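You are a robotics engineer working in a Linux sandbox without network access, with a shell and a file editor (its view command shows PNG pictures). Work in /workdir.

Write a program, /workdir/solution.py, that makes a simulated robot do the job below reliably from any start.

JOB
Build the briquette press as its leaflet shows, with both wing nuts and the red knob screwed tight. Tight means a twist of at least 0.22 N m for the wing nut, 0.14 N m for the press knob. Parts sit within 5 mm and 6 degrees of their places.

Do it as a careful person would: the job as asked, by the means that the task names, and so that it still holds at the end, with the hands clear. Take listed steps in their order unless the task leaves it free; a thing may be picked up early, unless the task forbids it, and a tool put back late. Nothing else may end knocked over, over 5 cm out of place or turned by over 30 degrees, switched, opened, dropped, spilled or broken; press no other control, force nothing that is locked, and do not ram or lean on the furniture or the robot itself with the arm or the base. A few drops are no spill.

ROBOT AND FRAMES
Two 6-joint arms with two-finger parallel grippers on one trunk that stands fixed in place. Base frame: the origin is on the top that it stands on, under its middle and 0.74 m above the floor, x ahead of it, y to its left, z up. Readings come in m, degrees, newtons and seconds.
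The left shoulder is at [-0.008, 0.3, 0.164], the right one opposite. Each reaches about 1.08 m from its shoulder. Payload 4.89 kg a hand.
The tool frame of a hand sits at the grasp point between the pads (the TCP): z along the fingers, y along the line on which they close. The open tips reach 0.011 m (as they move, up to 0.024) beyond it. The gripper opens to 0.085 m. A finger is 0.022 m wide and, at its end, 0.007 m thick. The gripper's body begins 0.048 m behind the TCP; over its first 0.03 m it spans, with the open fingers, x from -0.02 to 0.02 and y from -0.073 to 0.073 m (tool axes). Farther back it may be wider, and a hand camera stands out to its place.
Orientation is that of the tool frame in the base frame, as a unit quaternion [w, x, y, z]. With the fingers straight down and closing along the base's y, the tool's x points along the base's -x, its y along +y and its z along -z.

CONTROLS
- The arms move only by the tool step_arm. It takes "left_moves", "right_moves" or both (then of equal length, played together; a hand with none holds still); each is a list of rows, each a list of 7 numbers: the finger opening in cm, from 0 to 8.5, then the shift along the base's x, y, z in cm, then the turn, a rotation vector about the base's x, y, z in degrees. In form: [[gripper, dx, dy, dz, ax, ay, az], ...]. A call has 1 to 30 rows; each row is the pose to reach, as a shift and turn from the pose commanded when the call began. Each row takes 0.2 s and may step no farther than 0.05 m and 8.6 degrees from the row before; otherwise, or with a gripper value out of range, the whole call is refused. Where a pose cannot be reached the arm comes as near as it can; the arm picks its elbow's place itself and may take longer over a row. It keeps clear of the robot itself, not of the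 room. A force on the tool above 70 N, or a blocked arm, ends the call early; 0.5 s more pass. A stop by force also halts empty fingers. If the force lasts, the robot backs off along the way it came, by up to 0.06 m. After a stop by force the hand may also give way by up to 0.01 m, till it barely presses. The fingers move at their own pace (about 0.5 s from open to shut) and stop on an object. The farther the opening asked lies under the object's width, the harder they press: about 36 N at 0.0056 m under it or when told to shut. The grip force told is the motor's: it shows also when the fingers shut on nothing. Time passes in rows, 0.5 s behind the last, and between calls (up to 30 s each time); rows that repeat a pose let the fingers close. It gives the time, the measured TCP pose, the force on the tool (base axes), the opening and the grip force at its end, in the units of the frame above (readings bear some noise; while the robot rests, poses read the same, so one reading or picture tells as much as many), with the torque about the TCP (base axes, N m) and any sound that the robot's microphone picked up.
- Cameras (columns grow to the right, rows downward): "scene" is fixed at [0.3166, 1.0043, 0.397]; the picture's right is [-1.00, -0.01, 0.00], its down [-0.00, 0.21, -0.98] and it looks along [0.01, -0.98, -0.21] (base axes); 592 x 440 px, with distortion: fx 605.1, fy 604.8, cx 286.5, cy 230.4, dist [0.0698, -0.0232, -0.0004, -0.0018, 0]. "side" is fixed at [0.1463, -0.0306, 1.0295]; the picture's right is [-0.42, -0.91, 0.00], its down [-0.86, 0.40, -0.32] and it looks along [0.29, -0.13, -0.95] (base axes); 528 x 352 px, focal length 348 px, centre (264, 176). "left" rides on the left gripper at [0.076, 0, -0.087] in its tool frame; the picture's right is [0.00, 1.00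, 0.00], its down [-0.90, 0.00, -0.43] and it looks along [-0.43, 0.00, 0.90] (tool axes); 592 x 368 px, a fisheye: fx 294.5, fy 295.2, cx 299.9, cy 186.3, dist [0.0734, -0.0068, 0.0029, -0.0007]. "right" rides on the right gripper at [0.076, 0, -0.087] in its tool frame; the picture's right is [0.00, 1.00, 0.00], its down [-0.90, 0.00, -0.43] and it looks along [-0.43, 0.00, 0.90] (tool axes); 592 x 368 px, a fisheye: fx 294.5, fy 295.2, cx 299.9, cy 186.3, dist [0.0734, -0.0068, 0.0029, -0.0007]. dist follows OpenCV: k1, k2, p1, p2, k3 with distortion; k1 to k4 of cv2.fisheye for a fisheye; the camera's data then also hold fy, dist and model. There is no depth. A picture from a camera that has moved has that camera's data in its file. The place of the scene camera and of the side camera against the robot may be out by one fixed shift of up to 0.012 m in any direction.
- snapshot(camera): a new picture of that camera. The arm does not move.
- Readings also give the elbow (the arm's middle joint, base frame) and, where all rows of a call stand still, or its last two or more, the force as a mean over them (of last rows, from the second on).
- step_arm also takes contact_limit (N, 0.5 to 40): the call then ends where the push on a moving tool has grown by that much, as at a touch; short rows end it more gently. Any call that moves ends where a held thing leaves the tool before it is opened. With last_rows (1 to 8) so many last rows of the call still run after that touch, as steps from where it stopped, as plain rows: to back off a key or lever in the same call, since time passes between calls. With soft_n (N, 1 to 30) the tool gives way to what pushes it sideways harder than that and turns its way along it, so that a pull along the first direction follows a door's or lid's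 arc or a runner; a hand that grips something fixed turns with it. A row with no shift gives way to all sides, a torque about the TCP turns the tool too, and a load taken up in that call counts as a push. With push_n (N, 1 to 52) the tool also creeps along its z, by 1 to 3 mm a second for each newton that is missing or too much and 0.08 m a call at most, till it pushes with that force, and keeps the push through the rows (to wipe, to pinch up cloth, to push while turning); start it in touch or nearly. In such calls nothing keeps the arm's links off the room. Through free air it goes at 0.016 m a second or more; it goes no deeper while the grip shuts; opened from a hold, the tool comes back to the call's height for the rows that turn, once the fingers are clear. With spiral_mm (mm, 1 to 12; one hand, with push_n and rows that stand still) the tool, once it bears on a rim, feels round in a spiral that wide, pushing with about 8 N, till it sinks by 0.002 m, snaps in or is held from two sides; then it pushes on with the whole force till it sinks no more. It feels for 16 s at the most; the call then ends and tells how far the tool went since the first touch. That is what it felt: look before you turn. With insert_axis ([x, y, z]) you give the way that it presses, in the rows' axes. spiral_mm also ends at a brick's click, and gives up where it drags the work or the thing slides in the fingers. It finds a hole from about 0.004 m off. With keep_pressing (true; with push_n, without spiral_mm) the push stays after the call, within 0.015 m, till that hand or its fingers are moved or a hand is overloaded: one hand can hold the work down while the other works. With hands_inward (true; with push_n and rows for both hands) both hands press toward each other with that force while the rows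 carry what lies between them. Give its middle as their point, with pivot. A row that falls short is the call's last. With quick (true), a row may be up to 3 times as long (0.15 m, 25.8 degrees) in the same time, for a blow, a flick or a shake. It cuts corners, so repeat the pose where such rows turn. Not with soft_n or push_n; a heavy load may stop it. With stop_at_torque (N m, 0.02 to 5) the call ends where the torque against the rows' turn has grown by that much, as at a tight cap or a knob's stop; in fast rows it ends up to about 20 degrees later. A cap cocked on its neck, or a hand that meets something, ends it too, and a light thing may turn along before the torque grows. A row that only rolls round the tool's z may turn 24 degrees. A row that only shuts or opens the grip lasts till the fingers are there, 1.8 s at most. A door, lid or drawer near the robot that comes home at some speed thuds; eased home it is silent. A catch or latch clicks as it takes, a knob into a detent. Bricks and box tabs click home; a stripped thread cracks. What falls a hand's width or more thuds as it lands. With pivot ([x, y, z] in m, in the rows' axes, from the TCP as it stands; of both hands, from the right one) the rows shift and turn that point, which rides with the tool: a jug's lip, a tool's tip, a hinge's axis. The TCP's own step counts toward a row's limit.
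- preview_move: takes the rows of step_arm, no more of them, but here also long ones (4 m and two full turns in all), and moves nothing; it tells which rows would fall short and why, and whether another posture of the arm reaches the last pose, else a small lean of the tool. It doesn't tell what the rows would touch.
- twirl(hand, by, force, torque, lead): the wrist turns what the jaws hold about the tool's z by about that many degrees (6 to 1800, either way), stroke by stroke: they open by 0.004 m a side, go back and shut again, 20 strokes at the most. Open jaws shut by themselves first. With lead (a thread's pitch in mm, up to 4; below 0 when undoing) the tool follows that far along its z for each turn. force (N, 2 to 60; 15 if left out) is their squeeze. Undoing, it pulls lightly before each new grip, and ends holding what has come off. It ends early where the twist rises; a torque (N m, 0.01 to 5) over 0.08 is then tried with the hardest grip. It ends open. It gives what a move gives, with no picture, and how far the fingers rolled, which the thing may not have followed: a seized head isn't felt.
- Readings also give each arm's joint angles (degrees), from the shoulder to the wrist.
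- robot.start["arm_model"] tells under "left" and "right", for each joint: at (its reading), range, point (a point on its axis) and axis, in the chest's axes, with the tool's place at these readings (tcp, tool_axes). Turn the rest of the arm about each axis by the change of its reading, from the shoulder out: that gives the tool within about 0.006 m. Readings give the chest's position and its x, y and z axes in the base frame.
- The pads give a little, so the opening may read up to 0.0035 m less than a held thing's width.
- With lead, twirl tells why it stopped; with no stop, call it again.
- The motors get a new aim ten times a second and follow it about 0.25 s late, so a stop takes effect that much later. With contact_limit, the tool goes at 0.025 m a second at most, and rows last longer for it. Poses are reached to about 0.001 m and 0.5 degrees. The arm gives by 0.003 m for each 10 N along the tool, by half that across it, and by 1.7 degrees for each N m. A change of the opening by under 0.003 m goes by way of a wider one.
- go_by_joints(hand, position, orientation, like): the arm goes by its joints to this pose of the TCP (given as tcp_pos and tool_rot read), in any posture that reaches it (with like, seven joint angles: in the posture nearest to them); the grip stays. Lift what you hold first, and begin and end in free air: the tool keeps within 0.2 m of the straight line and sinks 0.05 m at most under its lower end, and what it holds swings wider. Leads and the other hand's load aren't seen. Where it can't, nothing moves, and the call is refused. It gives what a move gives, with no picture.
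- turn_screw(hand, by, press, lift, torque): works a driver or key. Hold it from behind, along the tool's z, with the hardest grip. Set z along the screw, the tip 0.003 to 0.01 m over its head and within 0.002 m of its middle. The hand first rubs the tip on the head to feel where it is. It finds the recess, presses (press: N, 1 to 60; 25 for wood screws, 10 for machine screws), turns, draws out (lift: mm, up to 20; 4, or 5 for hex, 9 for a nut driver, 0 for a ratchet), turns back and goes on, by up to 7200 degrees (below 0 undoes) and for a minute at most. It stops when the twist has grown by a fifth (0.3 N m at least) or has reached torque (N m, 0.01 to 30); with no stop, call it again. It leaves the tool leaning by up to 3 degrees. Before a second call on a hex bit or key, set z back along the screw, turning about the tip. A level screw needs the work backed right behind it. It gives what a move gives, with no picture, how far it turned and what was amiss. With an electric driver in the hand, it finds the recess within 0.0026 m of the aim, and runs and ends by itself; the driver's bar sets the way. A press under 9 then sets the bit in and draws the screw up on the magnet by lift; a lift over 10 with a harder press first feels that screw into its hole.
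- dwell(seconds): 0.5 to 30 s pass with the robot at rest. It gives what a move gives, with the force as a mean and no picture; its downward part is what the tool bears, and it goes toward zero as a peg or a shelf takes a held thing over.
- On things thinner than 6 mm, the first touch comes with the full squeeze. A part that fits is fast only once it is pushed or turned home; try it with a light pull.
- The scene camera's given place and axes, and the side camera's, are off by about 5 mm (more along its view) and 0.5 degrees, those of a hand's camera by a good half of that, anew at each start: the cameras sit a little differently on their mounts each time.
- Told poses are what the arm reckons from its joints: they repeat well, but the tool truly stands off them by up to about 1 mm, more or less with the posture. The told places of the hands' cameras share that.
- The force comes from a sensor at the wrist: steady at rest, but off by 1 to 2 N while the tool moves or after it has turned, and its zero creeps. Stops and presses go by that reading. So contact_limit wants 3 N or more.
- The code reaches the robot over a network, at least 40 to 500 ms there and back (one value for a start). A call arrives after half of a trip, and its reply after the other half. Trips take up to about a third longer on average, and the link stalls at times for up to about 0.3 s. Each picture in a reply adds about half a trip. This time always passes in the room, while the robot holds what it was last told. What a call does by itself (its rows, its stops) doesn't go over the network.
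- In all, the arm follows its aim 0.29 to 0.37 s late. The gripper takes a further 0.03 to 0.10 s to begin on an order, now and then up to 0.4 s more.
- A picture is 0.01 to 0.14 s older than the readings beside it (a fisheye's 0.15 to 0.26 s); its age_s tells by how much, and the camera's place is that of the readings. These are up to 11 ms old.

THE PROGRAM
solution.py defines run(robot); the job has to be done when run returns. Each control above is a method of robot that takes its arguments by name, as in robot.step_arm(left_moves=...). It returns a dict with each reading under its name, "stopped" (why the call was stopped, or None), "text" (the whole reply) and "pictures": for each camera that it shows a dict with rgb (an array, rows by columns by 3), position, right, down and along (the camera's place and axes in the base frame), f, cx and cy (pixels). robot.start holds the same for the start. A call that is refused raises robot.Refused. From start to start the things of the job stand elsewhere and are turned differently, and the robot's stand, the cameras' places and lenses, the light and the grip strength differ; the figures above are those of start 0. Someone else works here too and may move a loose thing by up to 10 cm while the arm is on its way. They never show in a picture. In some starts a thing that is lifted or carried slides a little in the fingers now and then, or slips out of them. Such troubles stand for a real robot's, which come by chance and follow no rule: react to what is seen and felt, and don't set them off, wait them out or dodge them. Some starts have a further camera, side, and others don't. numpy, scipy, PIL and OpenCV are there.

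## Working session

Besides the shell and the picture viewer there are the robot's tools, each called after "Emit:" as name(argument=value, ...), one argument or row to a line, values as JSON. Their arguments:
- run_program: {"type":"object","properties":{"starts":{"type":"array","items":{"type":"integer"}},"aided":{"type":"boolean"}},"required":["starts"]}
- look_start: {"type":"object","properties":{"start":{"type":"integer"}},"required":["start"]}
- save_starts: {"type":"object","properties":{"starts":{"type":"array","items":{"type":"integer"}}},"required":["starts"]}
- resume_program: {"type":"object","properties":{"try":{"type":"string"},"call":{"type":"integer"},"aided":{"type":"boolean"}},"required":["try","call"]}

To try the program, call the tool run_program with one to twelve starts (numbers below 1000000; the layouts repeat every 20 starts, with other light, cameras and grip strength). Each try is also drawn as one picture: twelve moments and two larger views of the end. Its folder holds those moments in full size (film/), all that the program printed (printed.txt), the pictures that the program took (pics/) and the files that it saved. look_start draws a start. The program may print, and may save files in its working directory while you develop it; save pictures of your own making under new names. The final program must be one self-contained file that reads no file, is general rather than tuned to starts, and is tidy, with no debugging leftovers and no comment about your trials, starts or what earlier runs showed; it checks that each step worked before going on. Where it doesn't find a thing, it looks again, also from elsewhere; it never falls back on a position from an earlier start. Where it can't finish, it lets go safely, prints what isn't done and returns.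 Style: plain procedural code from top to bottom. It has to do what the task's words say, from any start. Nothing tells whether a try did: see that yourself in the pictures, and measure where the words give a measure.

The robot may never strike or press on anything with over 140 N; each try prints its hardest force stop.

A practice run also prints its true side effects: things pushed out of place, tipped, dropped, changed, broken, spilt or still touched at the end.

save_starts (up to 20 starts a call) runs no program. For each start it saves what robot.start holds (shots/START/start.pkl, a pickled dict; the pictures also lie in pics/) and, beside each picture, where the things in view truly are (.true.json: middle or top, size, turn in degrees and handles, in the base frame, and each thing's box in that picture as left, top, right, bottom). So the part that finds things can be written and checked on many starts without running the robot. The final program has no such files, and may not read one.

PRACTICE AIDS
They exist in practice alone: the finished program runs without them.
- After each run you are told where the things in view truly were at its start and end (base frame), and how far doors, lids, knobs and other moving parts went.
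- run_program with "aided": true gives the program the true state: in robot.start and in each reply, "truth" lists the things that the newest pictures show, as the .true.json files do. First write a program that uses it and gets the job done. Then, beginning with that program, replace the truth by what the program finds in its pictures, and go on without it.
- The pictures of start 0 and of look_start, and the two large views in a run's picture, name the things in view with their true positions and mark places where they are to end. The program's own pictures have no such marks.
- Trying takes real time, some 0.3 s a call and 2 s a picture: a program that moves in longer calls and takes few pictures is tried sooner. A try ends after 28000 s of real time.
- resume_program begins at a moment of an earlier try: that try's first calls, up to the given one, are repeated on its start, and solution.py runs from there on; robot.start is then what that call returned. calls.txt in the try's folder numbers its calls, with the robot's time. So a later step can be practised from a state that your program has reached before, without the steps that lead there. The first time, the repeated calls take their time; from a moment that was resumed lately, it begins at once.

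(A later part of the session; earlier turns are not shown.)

Emit:
run_program(
  starts=[42,43,45,49,50,52],
  aided=true,
)

```text
start 42: the program ran to its end; ended at 1128 s after 483 calls; force stops 0; side effects: none; picture: runs/027_start42/film.png
truly, at the start (base frame, m): press base middle [0.373, -0.11, 0.054], turned -88.0 degrees; core pin middle [0.505, 0.152, 0.055], turned -90.0 degrees; ejector disc middle [0.177, 0.051, 0.008], turned -106.0 degrees; press pipe middle [0.352, 0.152, 0.038], turned -104.0 degrees; hollow plunger middle [0.323, -0.286, 0.056], turned -92.0 degrees; core pin middle [0.505, 0.108, 0.055], turned -90.0 degrees; ejector disc middle [0.231, 0.163, 0.008], turned -60.0 degrees; press pipe middle [0.498, -0.009, 0.038], turned -77.0 degrees; hollow plunger middle [0.347, -0.446, 0.056], turned -72.0 degrees; core pin middle [0.505, 0.064, 0.055], turned -90.0 degrees; ejector disc middle [0.424, 0.064, 0.008], turned -94.0 degrees; press pipe middle [0.418, 0.126, 0.038], turned -95.0 degrees; hollow plunger middle [0.382, -0.299, 0.056], turned -108.0 degrees; guide plate middle [0.227, -0.125, 0.017], turned -89.0 degrees; press bar middle [0.513, -0.177, 0.016], turned -79.0 degrees; wing nut middle [0.26, -0.335, 0.013], turned -61.0 degrees
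truly, at the end (base frame, m): press base middle [0.373, -0.11, 0.054], turned -88.0 degrees; core pin middle [0.373, -0.11, 0.054], turned -98.0 degrees; ejector disc middle [0.373, -0.11, 0.032], turned -95.0 degrees; press pipe middle [0.37, -0.046, 0.062], turned -132.0 degrees; hollow plunger middle [0.322, -0.286, 0.056], turned -93.0 degrees; core pin middle [0.37, -0.046, 0.054], turned 159.0 degrees; ejector disc middle [0.37, -0.046, 0.032], turned -59.0 degrees; press pipe middle [0.376, -0.174, 0.062], turned -83.0 degrees; hollow plunger middle [0.347, -0.446, 0.056], turned -72.0 degrees; core pin middle [0.376, -0.174, 0.054], turned -107.0 degrees; ejector disc middle [0.375, -0.174, 0.032], turned -110.0 degrees; press pipe middle [0.373, -0.11, 0.062], turned -123.0 degrees; hollow plunger middle [0.382, -0.299, 0.056], turned -108.0 degrees; guide plate middle [0.373, -0.111, 0.094], turned -88.0 degrees; press bar middle [0.455, -0.387, 0.016], turned -90.0 degrees; wing nut middle [0.482, -0.254, 0.009], turned 159.0 degrees
Trouble with a pin: it left the fingers.
Trouble with a pin: it left the fingers.
Trouble with a disc: it left the fingers.
Trouble with a bar: it left the fingers.
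Trouble with a nut: it left the fingers.
Trouble with a nut: there is no room to grip it.
Trouble with a nut: there is no room to grip it.
Trouble with a nut: there is no room to grip it.
Not fitted: nut, plunger, plunger, plunger, bar, knob
t 1128.0 calls 483 cpu 244

start 43: the program ran to its end; ended at 1541 s after 595 calls; force stops 0; side effects: none; picture: runs/027_start43/film.png
truly, at the start (base frame, m): press base middle [0.379, -0.154, 0.054], turned -96.0 degrees; core pin middle [0.512, 0.094, 0.055], turned -91.0 degrees; ejector disc middle [0.137, -0.02, 0.008], turned -69.0 degrees; press pipe middle [0.348, 0.135, 0.038], turned -71.0 degrees; hollow plunger middle [0.5, -0.298, 0.056], turned -92.0 degrees; core pin middle [0.511, 0.05, 0.055], turned -91.0 degrees; ejector disc middle [0.159, 0.116, 0.008], turned -122.0 degrees; press pipe middle [0.422, 0.05, 0.038], turned -64.0 degrees; hollow plunger middle [0.393, -0.441, 0.056], turned -90.0 degrees; core pin middle [0.51, 0.006, 0.055], turned -91.0 degrees; ejector disc middle [0.313, 0.051, 0.008], turned -89.0 degrees; press pipe middle [0.45, 0.17, 0.038], turned -75.0 degrees; hollow plunger middle [0.457, -0.363, 0.056], turned -90.0 degrees; guide plate middle [0.226, -0.158, 0.017], turned -84.0 degrees; press bar middle [0.515, -0.17, 0.016], turned -109.0 degrees; wing nut middle [0.221, -0.34, 0.013], turned -77.0 degrees
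truly, at the end (base frame, m): press base middle [0.379, -0.154, 0.054], turned -96.0 degrees; core pin middle [0.379, -0.154, 0.054], turned -106.0 degrees; ejector disc middle [0.386, -0.092, 0.032], turned -101.0 degrees; press pipe middle [0.379, -0.154, 0.062], turned -102.0 degrees; hollow plunger middle [0.5, -0.298, 0.056], turned -92.0 degrees; core pin middle [0.386, -0.091, 0.054], turned -35.0 degrees; ejector disc middle [0.379, -0.154, 0.032], turned -152.0 degrees; press pipe middle [0.372, -0.218, 0.062], turned -93.0 degrees; hollow plunger middle [0.393, -0.441, 0.056], turned -90.0 degrees; core pin middle [0.372, -0.218, 0.054], turned -106.0 degrees; ejector disc middle [0.372, -0.218, 0.032], turned -128.0 degrees; press pipe middle [0.386, -0.091, 0.062], turned -93.0 degrees; hollow plunger middle [0.457, -0.363, 0.056], turned -90.0 degrees; guide plate middle [0.379, -0.155, 0.094], turned -96.0 degrees; press bar middle [0.241, 0.116, 0.016], turned -90.0 degrees; wing nut middle [0.315, -0.226, 0.013], turned -111.0 degrees
Trouble with a pin: it left the fingers.
Trouble with a disc: the fingers did not close on it.
Trouble with a pipe: it left the fingers.
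Trouble with a pipe: it left the fingers.
Trouble with a nut: it left the fingers.
Trouble with a nut: the fingers did not close on it.
Trouble with a nut: there is no room to grip it.
Trouble with a nut: there is no room to grip it.
Trouble with a nut: there is no room to grip it.
Not fitted: nut, plunger, plunger, plunger, bar, knob
t 1541.1 calls 595 cpu 426

start 45: the program ran to its end; ended at 2292 s after 841 calls; force stops 0; side effects: press rammer on the floor; picture: runs/027_start45/film.png
truly, at the start (base frame, m): press base middle [0.38, -0.155, 0.054], turned -84.0 degrees; core pin middle [0.498, 0.105, 0.055], turned -103.0 degrees; ejector disc middle [0.161, 0.003, 0.008], turned -54.0 degrees; press pipe middle [0.311, 0.162, 0.038], turned -93.0 degrees; hollow plunger middle [0.396, -0.343, 0.056], turned -87.0 degrees; core pin middle [0.489, 0.062, 0.055], turned -103.0 degrees; ejector disc middle [0.188, 0.132, 0.008], turned -110.0 degrees; press pipe middle [0.402, 0.066, 0.038], turned -98.0 degrees; hollow plunger middle [0.403, -0.428, 0.056], turned -79.0 degrees; core pin middle [0.479, 0.019, 0.055], turned -103.0 degrees; ejector disc middle [0.247, 0.072, 0.008], turned -98.0 degrees; press pipe middle [0.392, 0.131, 0.038], turned -75.0 degrees; hollow plunger middle [0.509, -0.436, 0.056], turned -62.0 degrees; guide plate middle [0.262, -0.13, 0.017], turned -88.0 degrees; press bar middle [0.501, -0.229, 0.016], turned -75.0 degrees; wing nut middle [0.22, -0.345, 0.013], turned -47.0 degrees
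truly, at the end (base frame, m): press base middle [0.38, -0.155, 0.054], turned -84.0 degrees; core pin middle [0.38, -0.155, 0.054], turned -114.0 degrees; ejector disc middle [0.386, -0.22, 0.032], turned -49.0 degrees; press pipe middle [0.38, -0.155, 0.062], turned -127.0 degrees; hollow plunger middle [0.372, -0.092, 0.096], turned -81.0 degrees; core pin middle [0.386, -0.219, 0.054], turned -124.0 degrees; ejector disc middle [0.374, -0.092, 0.032], turned -118.0 degrees; press pipe middle [0.373, -0.092, 0.062], turned 122.0 degrees; hollow plunger middle [0.404, -0.689, -0.723], turned -98.0 degrees; core pin middle [0.373, -0.092, 0.054], turned 18.0 degrees; ejector disc middle [0.379, -0.155, 0.032], turned -114.0 degrees; press pipe middle [0.386, -0.219, 0.062], turned -114.0 degrees; hollow plunger middle [0.379, -0.155, 0.096], turned -28.0 degrees; guide plate middle [0.38, -0.155, 0.094], turned -84.0 degrees; press bar middle [0.562, -0.207, 0.015], turned -71.0 degrees; wing nut middle [0.368, -0.042, 0.112], turned -60.0 degrees
Trouble with a pin: it left the fingers.
Trouble with a pipe: it left the fingers.
Trouble with a bar: it left the fingers.
Trouble with a bar: none is in sight.
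Trouble with a bar: none is in sight.
Trouble with a bar: none is in sight.
Trouble with a plate: it left the fingers.
Trouble with a plunger: it left the fingers.
Trouble with a plunger: none is in sight.
Trouble with a plunger: none is in sight.
Trouble with a plunger: none is in sight.
Not fitted: plunger, bar, knob
t 2291.6 calls 841 cpu 938

start 49: the program ran to its end; ended at 1286 s after 628 calls; force stops 0; side effects: none; picture: runs/027_start49/film.png
truly, at the start (base frame, m): press base middle [0.376, -0.12, 0.054], turned -97.0 degrees; core pin middle [0.49, 0.107, 0.055], turned -87.0 degrees; ejector disc middle [0.229, 0.079, 0.008], turned -104.0 degrees; press pipe middle [0.333, 0.142, 0.038], turned -107.0 degrees; hollow plunger middle [0.475, -0.332, 0.056], turned -55.0 degrees; core pin middle [0.492, 0.063, 0.055], turned -87.0 degrees; ejector disc middle [0.166, 0.051, 0.008], turned -80.0 degrees; press pipe middle [0.409, 0.065, 0.038], turned -86.0 degrees; hollow plunger middle [0.342, -0.311, 0.056], turned -115.0 degrees; core pin middle [0.495, 0.019, 0.055], turned -87.0 degrees; ejector disc middle [0.348, 0.077, 0.008], turned -97.0 degrees; press pipe middle [0.418, 0.135, 0.038], turned -103.0 degrees; hollow plunger middle [0.399, -0.298, 0.056], turned -89.0 degrees; guide plate middle [0.216, -0.137, 0.017], turned -74.0 degrees; press bar middle [0.497, -0.146, 0.016], turned -98.0 degrees; wing nut middle [0.204, -0.323, 0.013], turned -46.0 degrees
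truly, at the end (base frame, m): press base middle [0.376, -0.12, 0.054], turned -97.0 degrees; core pin middle [0.376, -0.12, 0.054], turned -13.0 degrees; ejector disc middle [0.368, -0.184, 0.032], turned -143.0 degrees; press pipe middle [0.384, -0.056, 0.062], turned -134.0 degrees; hollow plunger middle [0.369, -0.184, 0.096], turned -64.0 degrees; core pin middle [0.368, -0.183, 0.054], turned -107.0 degrees; ejector disc middle [0.376, -0.119, 0.032], turned -120.0 degrees; press pipe middle [0.368, -0.185, 0.062], turned -106.0 degrees; hollow plunger middle [0.383, -0.057, 0.096], turned -83.0 degrees; core pin middle [0.384, -0.056, 0.054], turned 72.0 degrees; ejector disc middle [0.384, -0.056, 0.032], turned -103.0 degrees; press pipe middle [0.376, -0.119, 0.062], turned -120.0 degrees; hollow plunger middle [0.376, -0.121, 0.096], turned -65.0 degrees; guide plate middle [0.376, -0.121, 0.094], turned -97.0 degrees; press bar middle [0.376, -0.12, 0.156], turned -98.0 degrees; wing nut middle [0.362, -0.233, 0.112], turned -28.0 degrees
Trouble with a pin: it left the fingers.
Trouble with a pin: it left the fingers.
Trouble with a pin: it left the fingers.
Trouble with a nut: it left the fingers.
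Trouble with a knob: it left the fingers.
The press is built, with both wing nuts and the knob tight.
t 1285.9 calls 628 cpu 184

start 50: the program ran to its end; ended at 1637 s after 725 calls; force stops 0; side effects: press rammer on the floor; picture: runs/027_start50/film.png
truly, at the start (base frame, m): press base middle [0.386, -0.161, 0.054], turned -97.0 degrees; core pin middle [0.503, 0.079, 0.055], turned -84.0 degrees; ejector disc middle [0.138, -0.079, 0.008], turned -121.0 degrees; press pipe middle [0.319, 0.175, 0.038], turned -96.0 degrees; hollow plunger middle [0.401, -0.357, 0.056], turned -99.0 degrees; core pin middle [0.507, 0.035, 0.055], turned -84.0 degrees; ejector disc middle [0.247, 0.078, 0.008], turned -59.0 degrees; press pipe middle [0.429, 0.022, 0.038], turned -104.0 degrees; hollow plunger middle [0.312, -0.45, 0.056], turned -98.0 degrees; core pin middle [0.512, -0.009, 0.055], turned -84.0 degrees; ejector disc middle [0.309, 0.043, 0.008], turned -75.0 degrees; press pipe middle [0.409, 0.13, 0.038], turned -108.0 degrees; hollow plunger middle [0.523, -0.424, 0.056], turned -89.0 degrees; guide plate middle [0.231, -0.15, 0.017], turned -99.0 degrees; press bar middle [0.503, -0.229, 0.016], turned -92.0 degrees; wing nut middle [0.169, -0.333, 0.013], turned -77.0 degrees
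truly, at the end (base frame, m): press base middle [0.386, -0.162, 0.054], turned -97.0 degrees; core pin middle [0.387, -0.161, 0.054], turned -98.0 degrees; ejector disc middle [0.379, -0.225, 0.032], turned -162.0 degrees; press pipe middle [0.395, -0.098, 0.062], turned -35.0 degrees; hollow plunger middle [0.394, -0.098, 0.096], turned -96.0 degrees; core pin middle [0.378, -0.225, 0.054], turned -107.0 degrees; ejector disc middle [0.395, -0.099, 0.032], turned -89.0 degrees; press pipe middle [0.38, -0.225, 0.062], turned -132.0 degrees; hollow plunger middle [0.616, -0.537, -0.723], turned -38.0 degrees; ejector disc middle [0.387, -0.161, 0.032], turned -103.0 degrees; press pipe middle [0.387, -0.16, 0.062], turned -136.0 degrees; hollow plunger middle [0.387, -0.162, 0.096], turned -50.0 degrees; guide plate middle [0.387, -0.161, 0.094], turned -98.0 degrees; press bar middle [0.336, 0.092, 0.016], turned -150.0 degrees; wing nut middle [0.372, -0.275, 0.112], turned -71.0 degrees; wing nut middle [0.401, -0.049, 0.112], turned -74.0 degrees
Trouble with a pin: it left the fingers.
Trouble with a disc: the fingers did not close on it.
Trouble with a pipe: it left the fingers.
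Trouble with a plate: it left the fingers.
Trouble with a nut: it left the fingers.
Trouble with a nut: it left the fingers.
Trouble with a plunger: it left the fingers.
Trouble with a plunger: none is in sight.
Trouble with a plunger: none is in sight.
Trouble with a plunger: none is in sight.
Not fitted: plunger, bar, knob
t 1637.4 calls 725 cpu 304

start 52: the program ran to its end; ended at 1368 s after 643 calls; force stops 0; side effects: none; picture: runs/027_start52/film.png
truly, at the start (base frame, m): press base middle [0.395, -0.11, 0.054], turned -89.0 degrees; core pin middle [0.524, 0.146, 0.055], turned -96.0 degrees; ejector disc middle [0.259, 0.07, 0.008], turned -95.0 degrees; press pipe middle [0.35, 0.131, 0.038], turned -105.0 degrees; hollow plunger middle [0.414, -0.319, 0.056], turned -99.0 degrees; core pin middle [0.52, 0.102, 0.055], turned -96.0 degrees; ejector disc middle [0.247, 0.16, 0.008], turned -83.0 degrees; press pipe middle [0.451, 0.093, 0.038], turned -93.0 degrees; hollow plunger middle [0.402, -0.415, 0.056], turned -60.0 degrees; core pin middle [0.515, 0.058, 0.055], turned -96.0 degrees; ejector disc middle [0.369, 0.065, 0.008], turned -90.0 degrees; press pipe middle [0.418, 0.158, 0.038], turned -94.0 degrees; hollow plunger middle [0.504, -0.417, 0.056], turned -82.0 degrees; guide plate middle [0.261, -0.119, 0.017], turned -100.0 degrees; press bar middle [0.513, -0.224, 0.016], turned -76.0 degrees; wing nut middle [0.143, -0.306, 0.013], turned -99.0 degrees
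truly, at the end (base frame, m): press base middle [0.395, -0.111, 0.054], turned -89.0 degrees; core pin middle [0.394, -0.046, 0.054], turned -100.0 degrees; ejector disc middle [0.396, -0.11, 0.032], turned -124.0 degrees; press pipe middle [0.396, -0.11, 0.062], turned -134.0 degrees; hollow plunger middle [0.393, -0.045, 0.096], turned -116.0 degrees; core pin middle [0.395, -0.111, 0.054], turned -108.0 degrees; ejector disc middle [0.394, -0.046, 0.032], turned -114.0 degrees; press pipe middle [0.397, -0.174, 0.062], turned -90.0 degrees; hollow plunger middle [0.395, -0.11, 0.096], turned 0.0 degrees; core pin middle [0.397, -0.174, 0.054], turned -109.0 degrees; ejector disc middle [0.397, -0.174, 0.032], turned -110.0 degrees; press pipe middle [0.394, -0.046, 0.062], turned -114.0 degrees; hollow plunger middle [0.399, -0.174, 0.096], turned -42.0 degrees; guide plate middle [0.396, -0.11, 0.094], turned -89.0 degrees; press bar middle [0.395, -0.11, 0.156], turned -88.0 degrees; wing nut middle [0.398, -0.225, 0.112], turned -36.0 degrees
Trouble with a plate: it left the fingers.
Trouble with a nut: it left the fingers.
Trouble with a knob: it left the fingers.
The press is built, with both wing nuts and the knob tight.
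t 1368.4 calls 643 cpu 199
```

```bash
cd /workdir; ls; cat build.sh; wc -l src/*.py; ls runs | tail -20
```

```text
a.py
ba.py
build.sh
calls.py
cam.py
col.py
crop.py
dev.py
ed.py
exp.py
exp_fall.py
exp_nut.py
inject.py
layouts.py
lib0.py
meas.pkl
meas.py
mkworld.py
pics
runs
sheet.py
shots
show.py
solution.py
src
src_v019
src_v022
src_v023
start0
t_bar.py
t_bar2.py
t_body.py
t_close.py
t_crop.py
t_disc.py
t_drop.py
t_fall.py
t_fallpic.py
t_ld2.py
t_load.py
t_low.py
t_noise.py
t_nut.py
t_pin.py
t_pin2.py
t_pinpic.py
t_pipe.py
t_plan.py
t_rays.py
t_rays2.py
t_replay.py
t_shelf.py
t_shelf2.py
t_show.py
t_stat.py
t_survey.py
t_sv.py
t_tumble.py
t_tw.py
t_wing.py
tail.py
v
z2.py
zoom.py
#!/bin/sh
cd /workdir; cat src/[1-8]_*.py > solution.py; [ "$1" = final ] || cat tail.py $1 >> solution.py; python -c "import ast;ast.parse(open('solution.py').read())"
  292 src/1_geometry.py
  467 src/2_seeing.py
  136 src/3_room.py
  239 src/4_planning.py
  321 src/5_moving.py
  244 src/6_handling.py
  157 src/7_job.py
 1856 total
022_start13
022_start15
022_start18
022_start5
022_start8
023_start20
023_start24
023_start26
023_start35
023_start38
023_start7
024_start24
025_start24
026_start0
027_start42
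027_start43
027_start45
027_start49
027_start50
027_start52
```

```bash
cd /workdir; cat src/1_geometry.py
```

```text
"""Builds the briquette press in the order of its leaflet.

The hand cameras find the parts by colour and outline. Each part is looked at again before it
is gripped, while it is held over its place, and after it has been let go.
Poses are 4 x 4 matrices in the base frame. Lengths are in metres and angles in degrees;
the shape tables alone are in millimetres.
"""
from itertools import islice, product

import cv2
import numpy as np
from numpy.linalg import inv, norm
from scipy.ndimage import maximum_filter1d
from scipy.spatial import cKDTree
from scipy.spatial.transform import Rotation

MM = 0.001
UP = np.array([0.0, 0.0, 1.0])


# ---------------------------------------------------------------- poses

def shift(x=0.0, y=0.0, z=0.0):
    pose = np.eye(4)
    pose[:3, 3] = x, y, z
    return pose


def turn(x=0.0, y=0.0, z=0.0):
    """The turn by a rotation vector."""
    pose = np.eye(4)
    pose[:3, :3] = cv2.Rodrigues(np.radians([x, y, z]).astype(float))[0]
    return pose


def turn_about(point, vector):
    return shift(*point) @ turn(*vector) @ shift(*-np.asarray(point))


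def turn_between(first, second):
    """The rotation vector that takes the first pose to the second."""
    return Rotation.from_matrix(second[:3, :3] @ first[:3, :3].T).as_rotvec(degrees=True)


def apply(pose, points):
    return np.asarray(points) @ pose[:3, :3].T + pose[:3, 3]


def wrap(angle):
    return (angle + 180) % 360 - 180


def lean_of(direction):
    """The rotation vector that takes the vertical to this direction."""
    axis = np.cross(UP, direction)
    return axis / max(norm(axis), 1e-9) * np.degrees(np.arctan2(norm(axis), direction[2]))


def tilt_of(pose):
    return np.degrees(np.arccos(np.clip(pose[2, 2], -1, 1)))


def yaw_of(pose):
    """The turn about the vertical that is left when the pose's lean is taken out."""
    level = turn(*-lean_of(pose[:3, 2])) @ pose
    return np.degrees(np.arctan2(level[1, 0], level[0, 0]))


# ---------------------------------------------------------------- solids

def circle(centre, radius, spacing):
    """Points on a level circle, and its tangents there."""
    angles = np.linspace(0, 2 * np.pi, max(12, int(2 * np.pi * radius / spacing)), endpoint=False)
    outward = np.c_[np.cos(angles), np.sin(angles), 0 * angles]
    return centre + radius * outward, np.cross(UP, outward)


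def segment(start, end, spacing):
    """Points inside a straight edge, and its tangents there."""
    along = np.subtract(end, start)
    count = max(2, int(norm(along) / spacing))
    shares = (np.arange(count)[:, None] + 1) / (count + 1)
    return start + shares * along, np.tile(along / norm(along), (count, 1))


def cylinder(radius, bottom, top, x=0, rims=(True, True)):
    """An upright cylinder; rims tells whether its lower and upper rim show as edges."""
    radius, bottom, top, x = radius * MM, bottom * MM, top * MM, x * MM
    levels = np.linspace(bottom, top, 2 + int((top - bottom) / 0.008))
    return {"radius": radius, "x": x, "axis": 2, "span": (bottom, top),
            "planes": np.array([[0, 0, -1, -bottom], [0, 0, 1, top]]),
            "edges": [circle([x, 0, z], radius, 0.003) for z, shows in zip((bottom, top), rims) if shows],
            "skin": np.vstack([circle([x, 0, z], radius, 0.008)[0] for z in levels])}


def prism(corners, half_width, y=0):
    """A convex outline in x and z, drawn out along y."""
    corners = np.array(corners) * MM
    span = (y - half_width) * MM, (y + half_width) * MM
    planes, edges, skin = [[0, -1, 0, -span[0]], [0, 1, 0, span[1]]], [], []
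    for first, second in zip(corners, np.roll(corners, -1, axis=0)):
        normal = np.array([second[1] - first[1], first[0] - second[0]]) / norm(second - first)
        normal *= np.sign(normal @ (first - corners.mean(axis=0)))
        planes.append([normal[0], 0, normal[1], normal @ first])
        edges.append(segment([first[0], span[0], first[1]], [first[0], span[1], first[1]], 0.004))
        edges += [segment([first[0], side, first[1]], [second[0], side, second[1]], 0.005) for side in span]
        skin += [[x, side, z]
                 for x, z in np.linspace(first, second, 1 + int(norm(second - first) / 0.007), endpoint=False)
                 for side in np.linspace(*span, 2 + min(int(half_width / 4), 10))]
    return {"axis": 1, "span": span, "planes": np.array(planes), "edges": edges, "skin": np.array(skin)}


def box(half_length, half_width, bottom, top, x=0, y=0):
    left, right = x - half_length, x + half_length
    return prism([(left, bottom), (right, bottom), (right, top), (left, top)], half_width, y)


def mirrored(corners, half_width):
    return [prism([(side * x, z) for x, z in corners], half_width) for side in (1, -1)]


def distance_to_solids(solids, points):
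    """Signed distance of points, given in the solids' own frame."""
    nearest = np.full(points.shape[:-1], np.inf)
    for solid in solids:
        if "radius" in solid:
            across = np.hypot(points[..., 0] - solid["x"], points[..., 1]) - solid["radius"]
        else:
            across = (points @ solid["planes"][2:, :3].T - solid["planes"][2:, 3]).max(axis=-1)
        coordinate = points[..., solid["axis"]]
        along = np.maximum(solid["span"][0] - coordinate, coordinate - solid["span"][1])
        outside = np.hypot(np.maximum(across, 0), np.maximum(along, 0))
        nearest = np.minimum(nearest, outside + np.minimum(np.maximum(across, along), 0))
    return nearest


def blocks_sight(solid, points, eye):
    """Which of the lines from the points to the eye pass through the solid."""
    graze = 0.0003
    rays = eye - points
    rates = rays @ solid["planes"][:, :3].T + 1e-12
    crossings = (solid["planes"][:, 3] - graze - points @ solid["planes"][:, :3].T) / rates
    enter = np.where(rates < 0, crossings, 0).max(axis=1, initial=0)
    leave = np.where(rates > 0, crossings, 1).min(axis=1, initial=1)
    if "radius" in solid:
        offsets = points[:, :2] - [solid["x"], 0]
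        squares = (rays[:, :2] ** 2).sum(axis=1) + 1e-12
        closest = -(offsets * rays[:, :2]).sum(axis=1) / squares
        excess = ((offsets ** 2).sum(axis=1) - (solid["radius"] - graze) ** 2) / squares
        half_chord = np.sqrt(np.maximum(closest ** 2 - excess, 0))
        enter, leave = np.maximum(enter, closest - half_chord), np.minimum(leave, closest + half_chord)
    return enter < leave


def beside_holes(holes, points):
    beside = np.ones(points.shape[:-1], bool)
    for x, radius, _, dark in holes:
        if not dark:
            beside &= np.hypot(points[..., 0] - x * MM, points[..., 1]) > radius * MM
    return beside


def is_inside(form, points):
    return (distance_to_solids(form["solids"], points) < 0) & beside_holes(form["holes"], points)


def shape(solids, colour=None, holes=()):
    """Solids with what is needed to see and avoid them. A hole is (x, radius, z, dark inside)."""
    skin = np.vstack([solid["skin"] for solid in solids])
    low, high = skin.min(axis=0), skin.max(axis=0)
    form = {"solids": solids, "colour": colour, "holes": holes, "skin": skin[beside_holes(holes, skin)],
            "round": all("radius" in solid for solid in solids),
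            "middle": (low + high) / 2, "reach": norm(high - low) / 2}
    if colour:
        axes = [np.linspace(a + 1.5 * MM, b - 1.5 * MM, 9) for a, b in zip(low, high)]
        grid = np.stack(np.meshgrid(*axes), axis=-1).reshape(-1, 3)
        form["core"] = grid[is_inside(form, grid)]
    return form


# Each shape stands on its origin, with its length along x.
BORES = (-64, 0, 64)
POSTS = (-114, 114)
SLOTS = (-44, 0, 44)
WING = [(7.5, 3.3), (15.8, 6.4), (21, 15.5), (20.8, 23.5), (17.2, 26.1), (11.8, 24.3), (7.2, 13)]
LEAFLET = [(4, 68), (220, 68), (220, 350), (150, 350)]
SHAPES = {
    "base": shape([box(135, 42, 0, 24)] + [cylinder(9, 24, 89, x) for x in POSTS]
                  + [cylinder(3.9, 89, 108, x) for x in POSTS], "green", [(x, 5.5, 24, True) for x in BORES]),
    "pin": shape([cylinder(5, 4, 96, rims=(True, False)), cylinder(3, 0, 100, rims=(False, True))], "grey"),
    "disc": shape([cylinder(17.9, 1.6, 13.7), cylinder(16, 0, 14.4, rims=(False, False)),
                   cylinder(16.1, 16, 16.2, rims=(False, True))], "white", [(0, 5.6, z, True) for z in (0, 14.4)]),
    "pipe": shape([cylinder(20.5, 0, 75, rims=(True, False))], "grey", [(0, 18.6, z, True) for z in (0, 75)]),
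    "plate": shape([box(132, 29, 0, 10)], "blue",
                   [(x, 21.7, 10, False) for x in BORES] + [(x, 5, 10, False) for x in POSTS]),
    "nut": shape([cylinder(9, 0, 13.8)] + mirrored(WING, 2.4), "brass", [(0, 4.1, z, True) for z in (0, 13.8)]),
    "plunger": shape([cylinder(17, 0, 100), cylinder(6, 100, 108, rims=(True, False)),
                      cylinder(3.5, 108, 112, rims=(False, False))], "beech", [(0, 5.6, 0, True)]),
    "bar": shape([box(88, 18, 0, 22), cylinder(3.9, 22, 31)], "mahogany"),
    "knob": shape([cylinder(11, 0, 18), cylinder(21, 18, 30), cylinder(15, 30, 35.5, rims=(False, False)),
                   cylinder(8, 35.5, 39, rims=(False, False))], "red", [(0, 4.1, 0, True)]),
    "rack": shape([box(65, 22, 0, 35)], "pine"),
    "rest": shape([box(92, 7, 0, 12)] + [box(6, 38, 0, 12, x) for x in (-92, 92)]),
    "shelf": shape([box(110, 800, 54, 68, x=110), {**prism(LEAFLET, 800), "edges": []}]),
}
# The rolls and spins in which a part can rest. Each but the first can be turned into an earlier one in one grip.
STANCES = {"pin": [(0, 0), (90, 0)], "disc": [(0, 0), (90, 0)], "pipe": [(0, 0), (90, 0)], "plate": [(0, 0)],
           "nut": [(0, 0), (90, 0), (117, 0), (180, 0)], "plunger": [(0, 0), (90, 0)],
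           "bar": [(0, 0), (90, 90), (90, 0), (180, 0), (149, 0)], "knob": [(0, 0), (90, 0), (180, 0)]}
# The leaflet's steps: the part, its places along the base, the heights of its foot where it is
# seated and where it first meets the assembly (all in mm), and the loose part that it goes onto.
STEPS = [("pin", BORES, 4, 24, None), ("disc", BORES, 24, 104, "pin"), ("pipe", BORES, 24, 104, None),
         ("plate", (0,), 89, 108, None), ("nut", POSTS, 99, 108, None), ("plunger", BORES, 40, 104, "pin"),
         ("bar", (0,), 140, 152, "plunger"), ("knob", (0,), 162, 171, "bar")]
SEATS = [{"kind": kind, "pose": shift(x * MM, 0, foot * MM), "entry": entry * MM, "onto": onto}
         for kind, places, foot, entry, onto in STEPS for x in places]


def distance_to(thing, points):
    return distance_to_solids(thing["shape"]["solids"], apply(inv(thing["pose"]), points))


def middle_of(thing):
    return apply(thing["pose"], thing["shape"]["middle"])


def top_of(thing):
    return apply(thing["pose"], 2 * thing["shape"]["middle"])


def skin_of(thing):
    return apply(thing["pose"], thing["shape"]["skin"])


def new_thing(kind, pose):
    return {"kind": kind, "shape": SHAPES[kind], "pose": pose, "seat": None}


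def resting(kind, roll, spin):
    """The pose of a part that rests on the bench, spun about its own axis and then rolled about x."""
    pose = turn(x=roll) @ turn(z=spin) @ shift(z=-SHAPES[kind]["middle"][2])
    return shift(z=-apply(pose, SHAPES[kind]["skin"])[:, 2].min()) @ pose


def move_all(things, motion):
    for thing in things:
        thing["pose"] = motion @ thing["pose"]


def of_kind(things, kind):
    return [thing for thing in things if thing["kind"] == kind]


def without(things, *left_out):
    return [thing for thing in things if not any(thing is other for other in left_out)]


def loose(things, *kinds):
    """The parts of these kinds that are not yet fitted."""
    return [thing for thing in things if thing["kind"] in kinds and not thing["seat"]]


def shelf_edge(things):
    return of_kind(things, "shelf")[0]["pose"][0, 3]


# ---------------------------------------------------------------- the hand's own shape

DOWN = turn(y=180)
HAND_FRAME = DOWN @ turn(z=90)
HAND_SHAPES = {}
FINGER_SOLIDS = 8


def tip_length(opening):
    """How far the fingertips reach beyond the TCP: they swing forward as they close."""
    return np.sqrt(0.057 ** 2 - (opening / 2 - 0.0052) ** 2) - 0.0323


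def hand_at(tool, opening):
    """The gripper and its camera, as a thing."""
    gap = round(opening / MM)
    if gap not in HAND_SHAPES:
        pad, tip = gap / 2, -tip_length(gap * MM) / MM
        HAND_SHAPES[gap] = shape(
            mirrored([(pad, tip), (pad + 7.5, tip), (pad + 7.5, tip + 38), (pad, tip + 38)], 11)
            + mirrored([(pad + 7, tip + 8), (pad + 14, tip + 18), (pad + 17, tip + 40), (pad + 7, tip + 40)], 8)
            + mirrored([(pad + 1, tip + 39), (pad + 14, tip + 37), (pad + 31, tip + 45), (pad / 5 + 64, 70),
                        (pad / 5 + 62, 92), (7, 80)], 14)
            + mirrored([(pad + 1, tip + 41), (pad + 13, tip + 38), (pad + 15, tip + 48), (20, 80), (7, 76)], 19.5)
            + [box(30, 20, 48, 78), cylinder(44, 76, 150), box(25, 32, 78, 125, y=72)])
    return {"kind": "hand", "shape": HAND_SHAPES[gap], "pose": tool @ HAND_FRAME}
```

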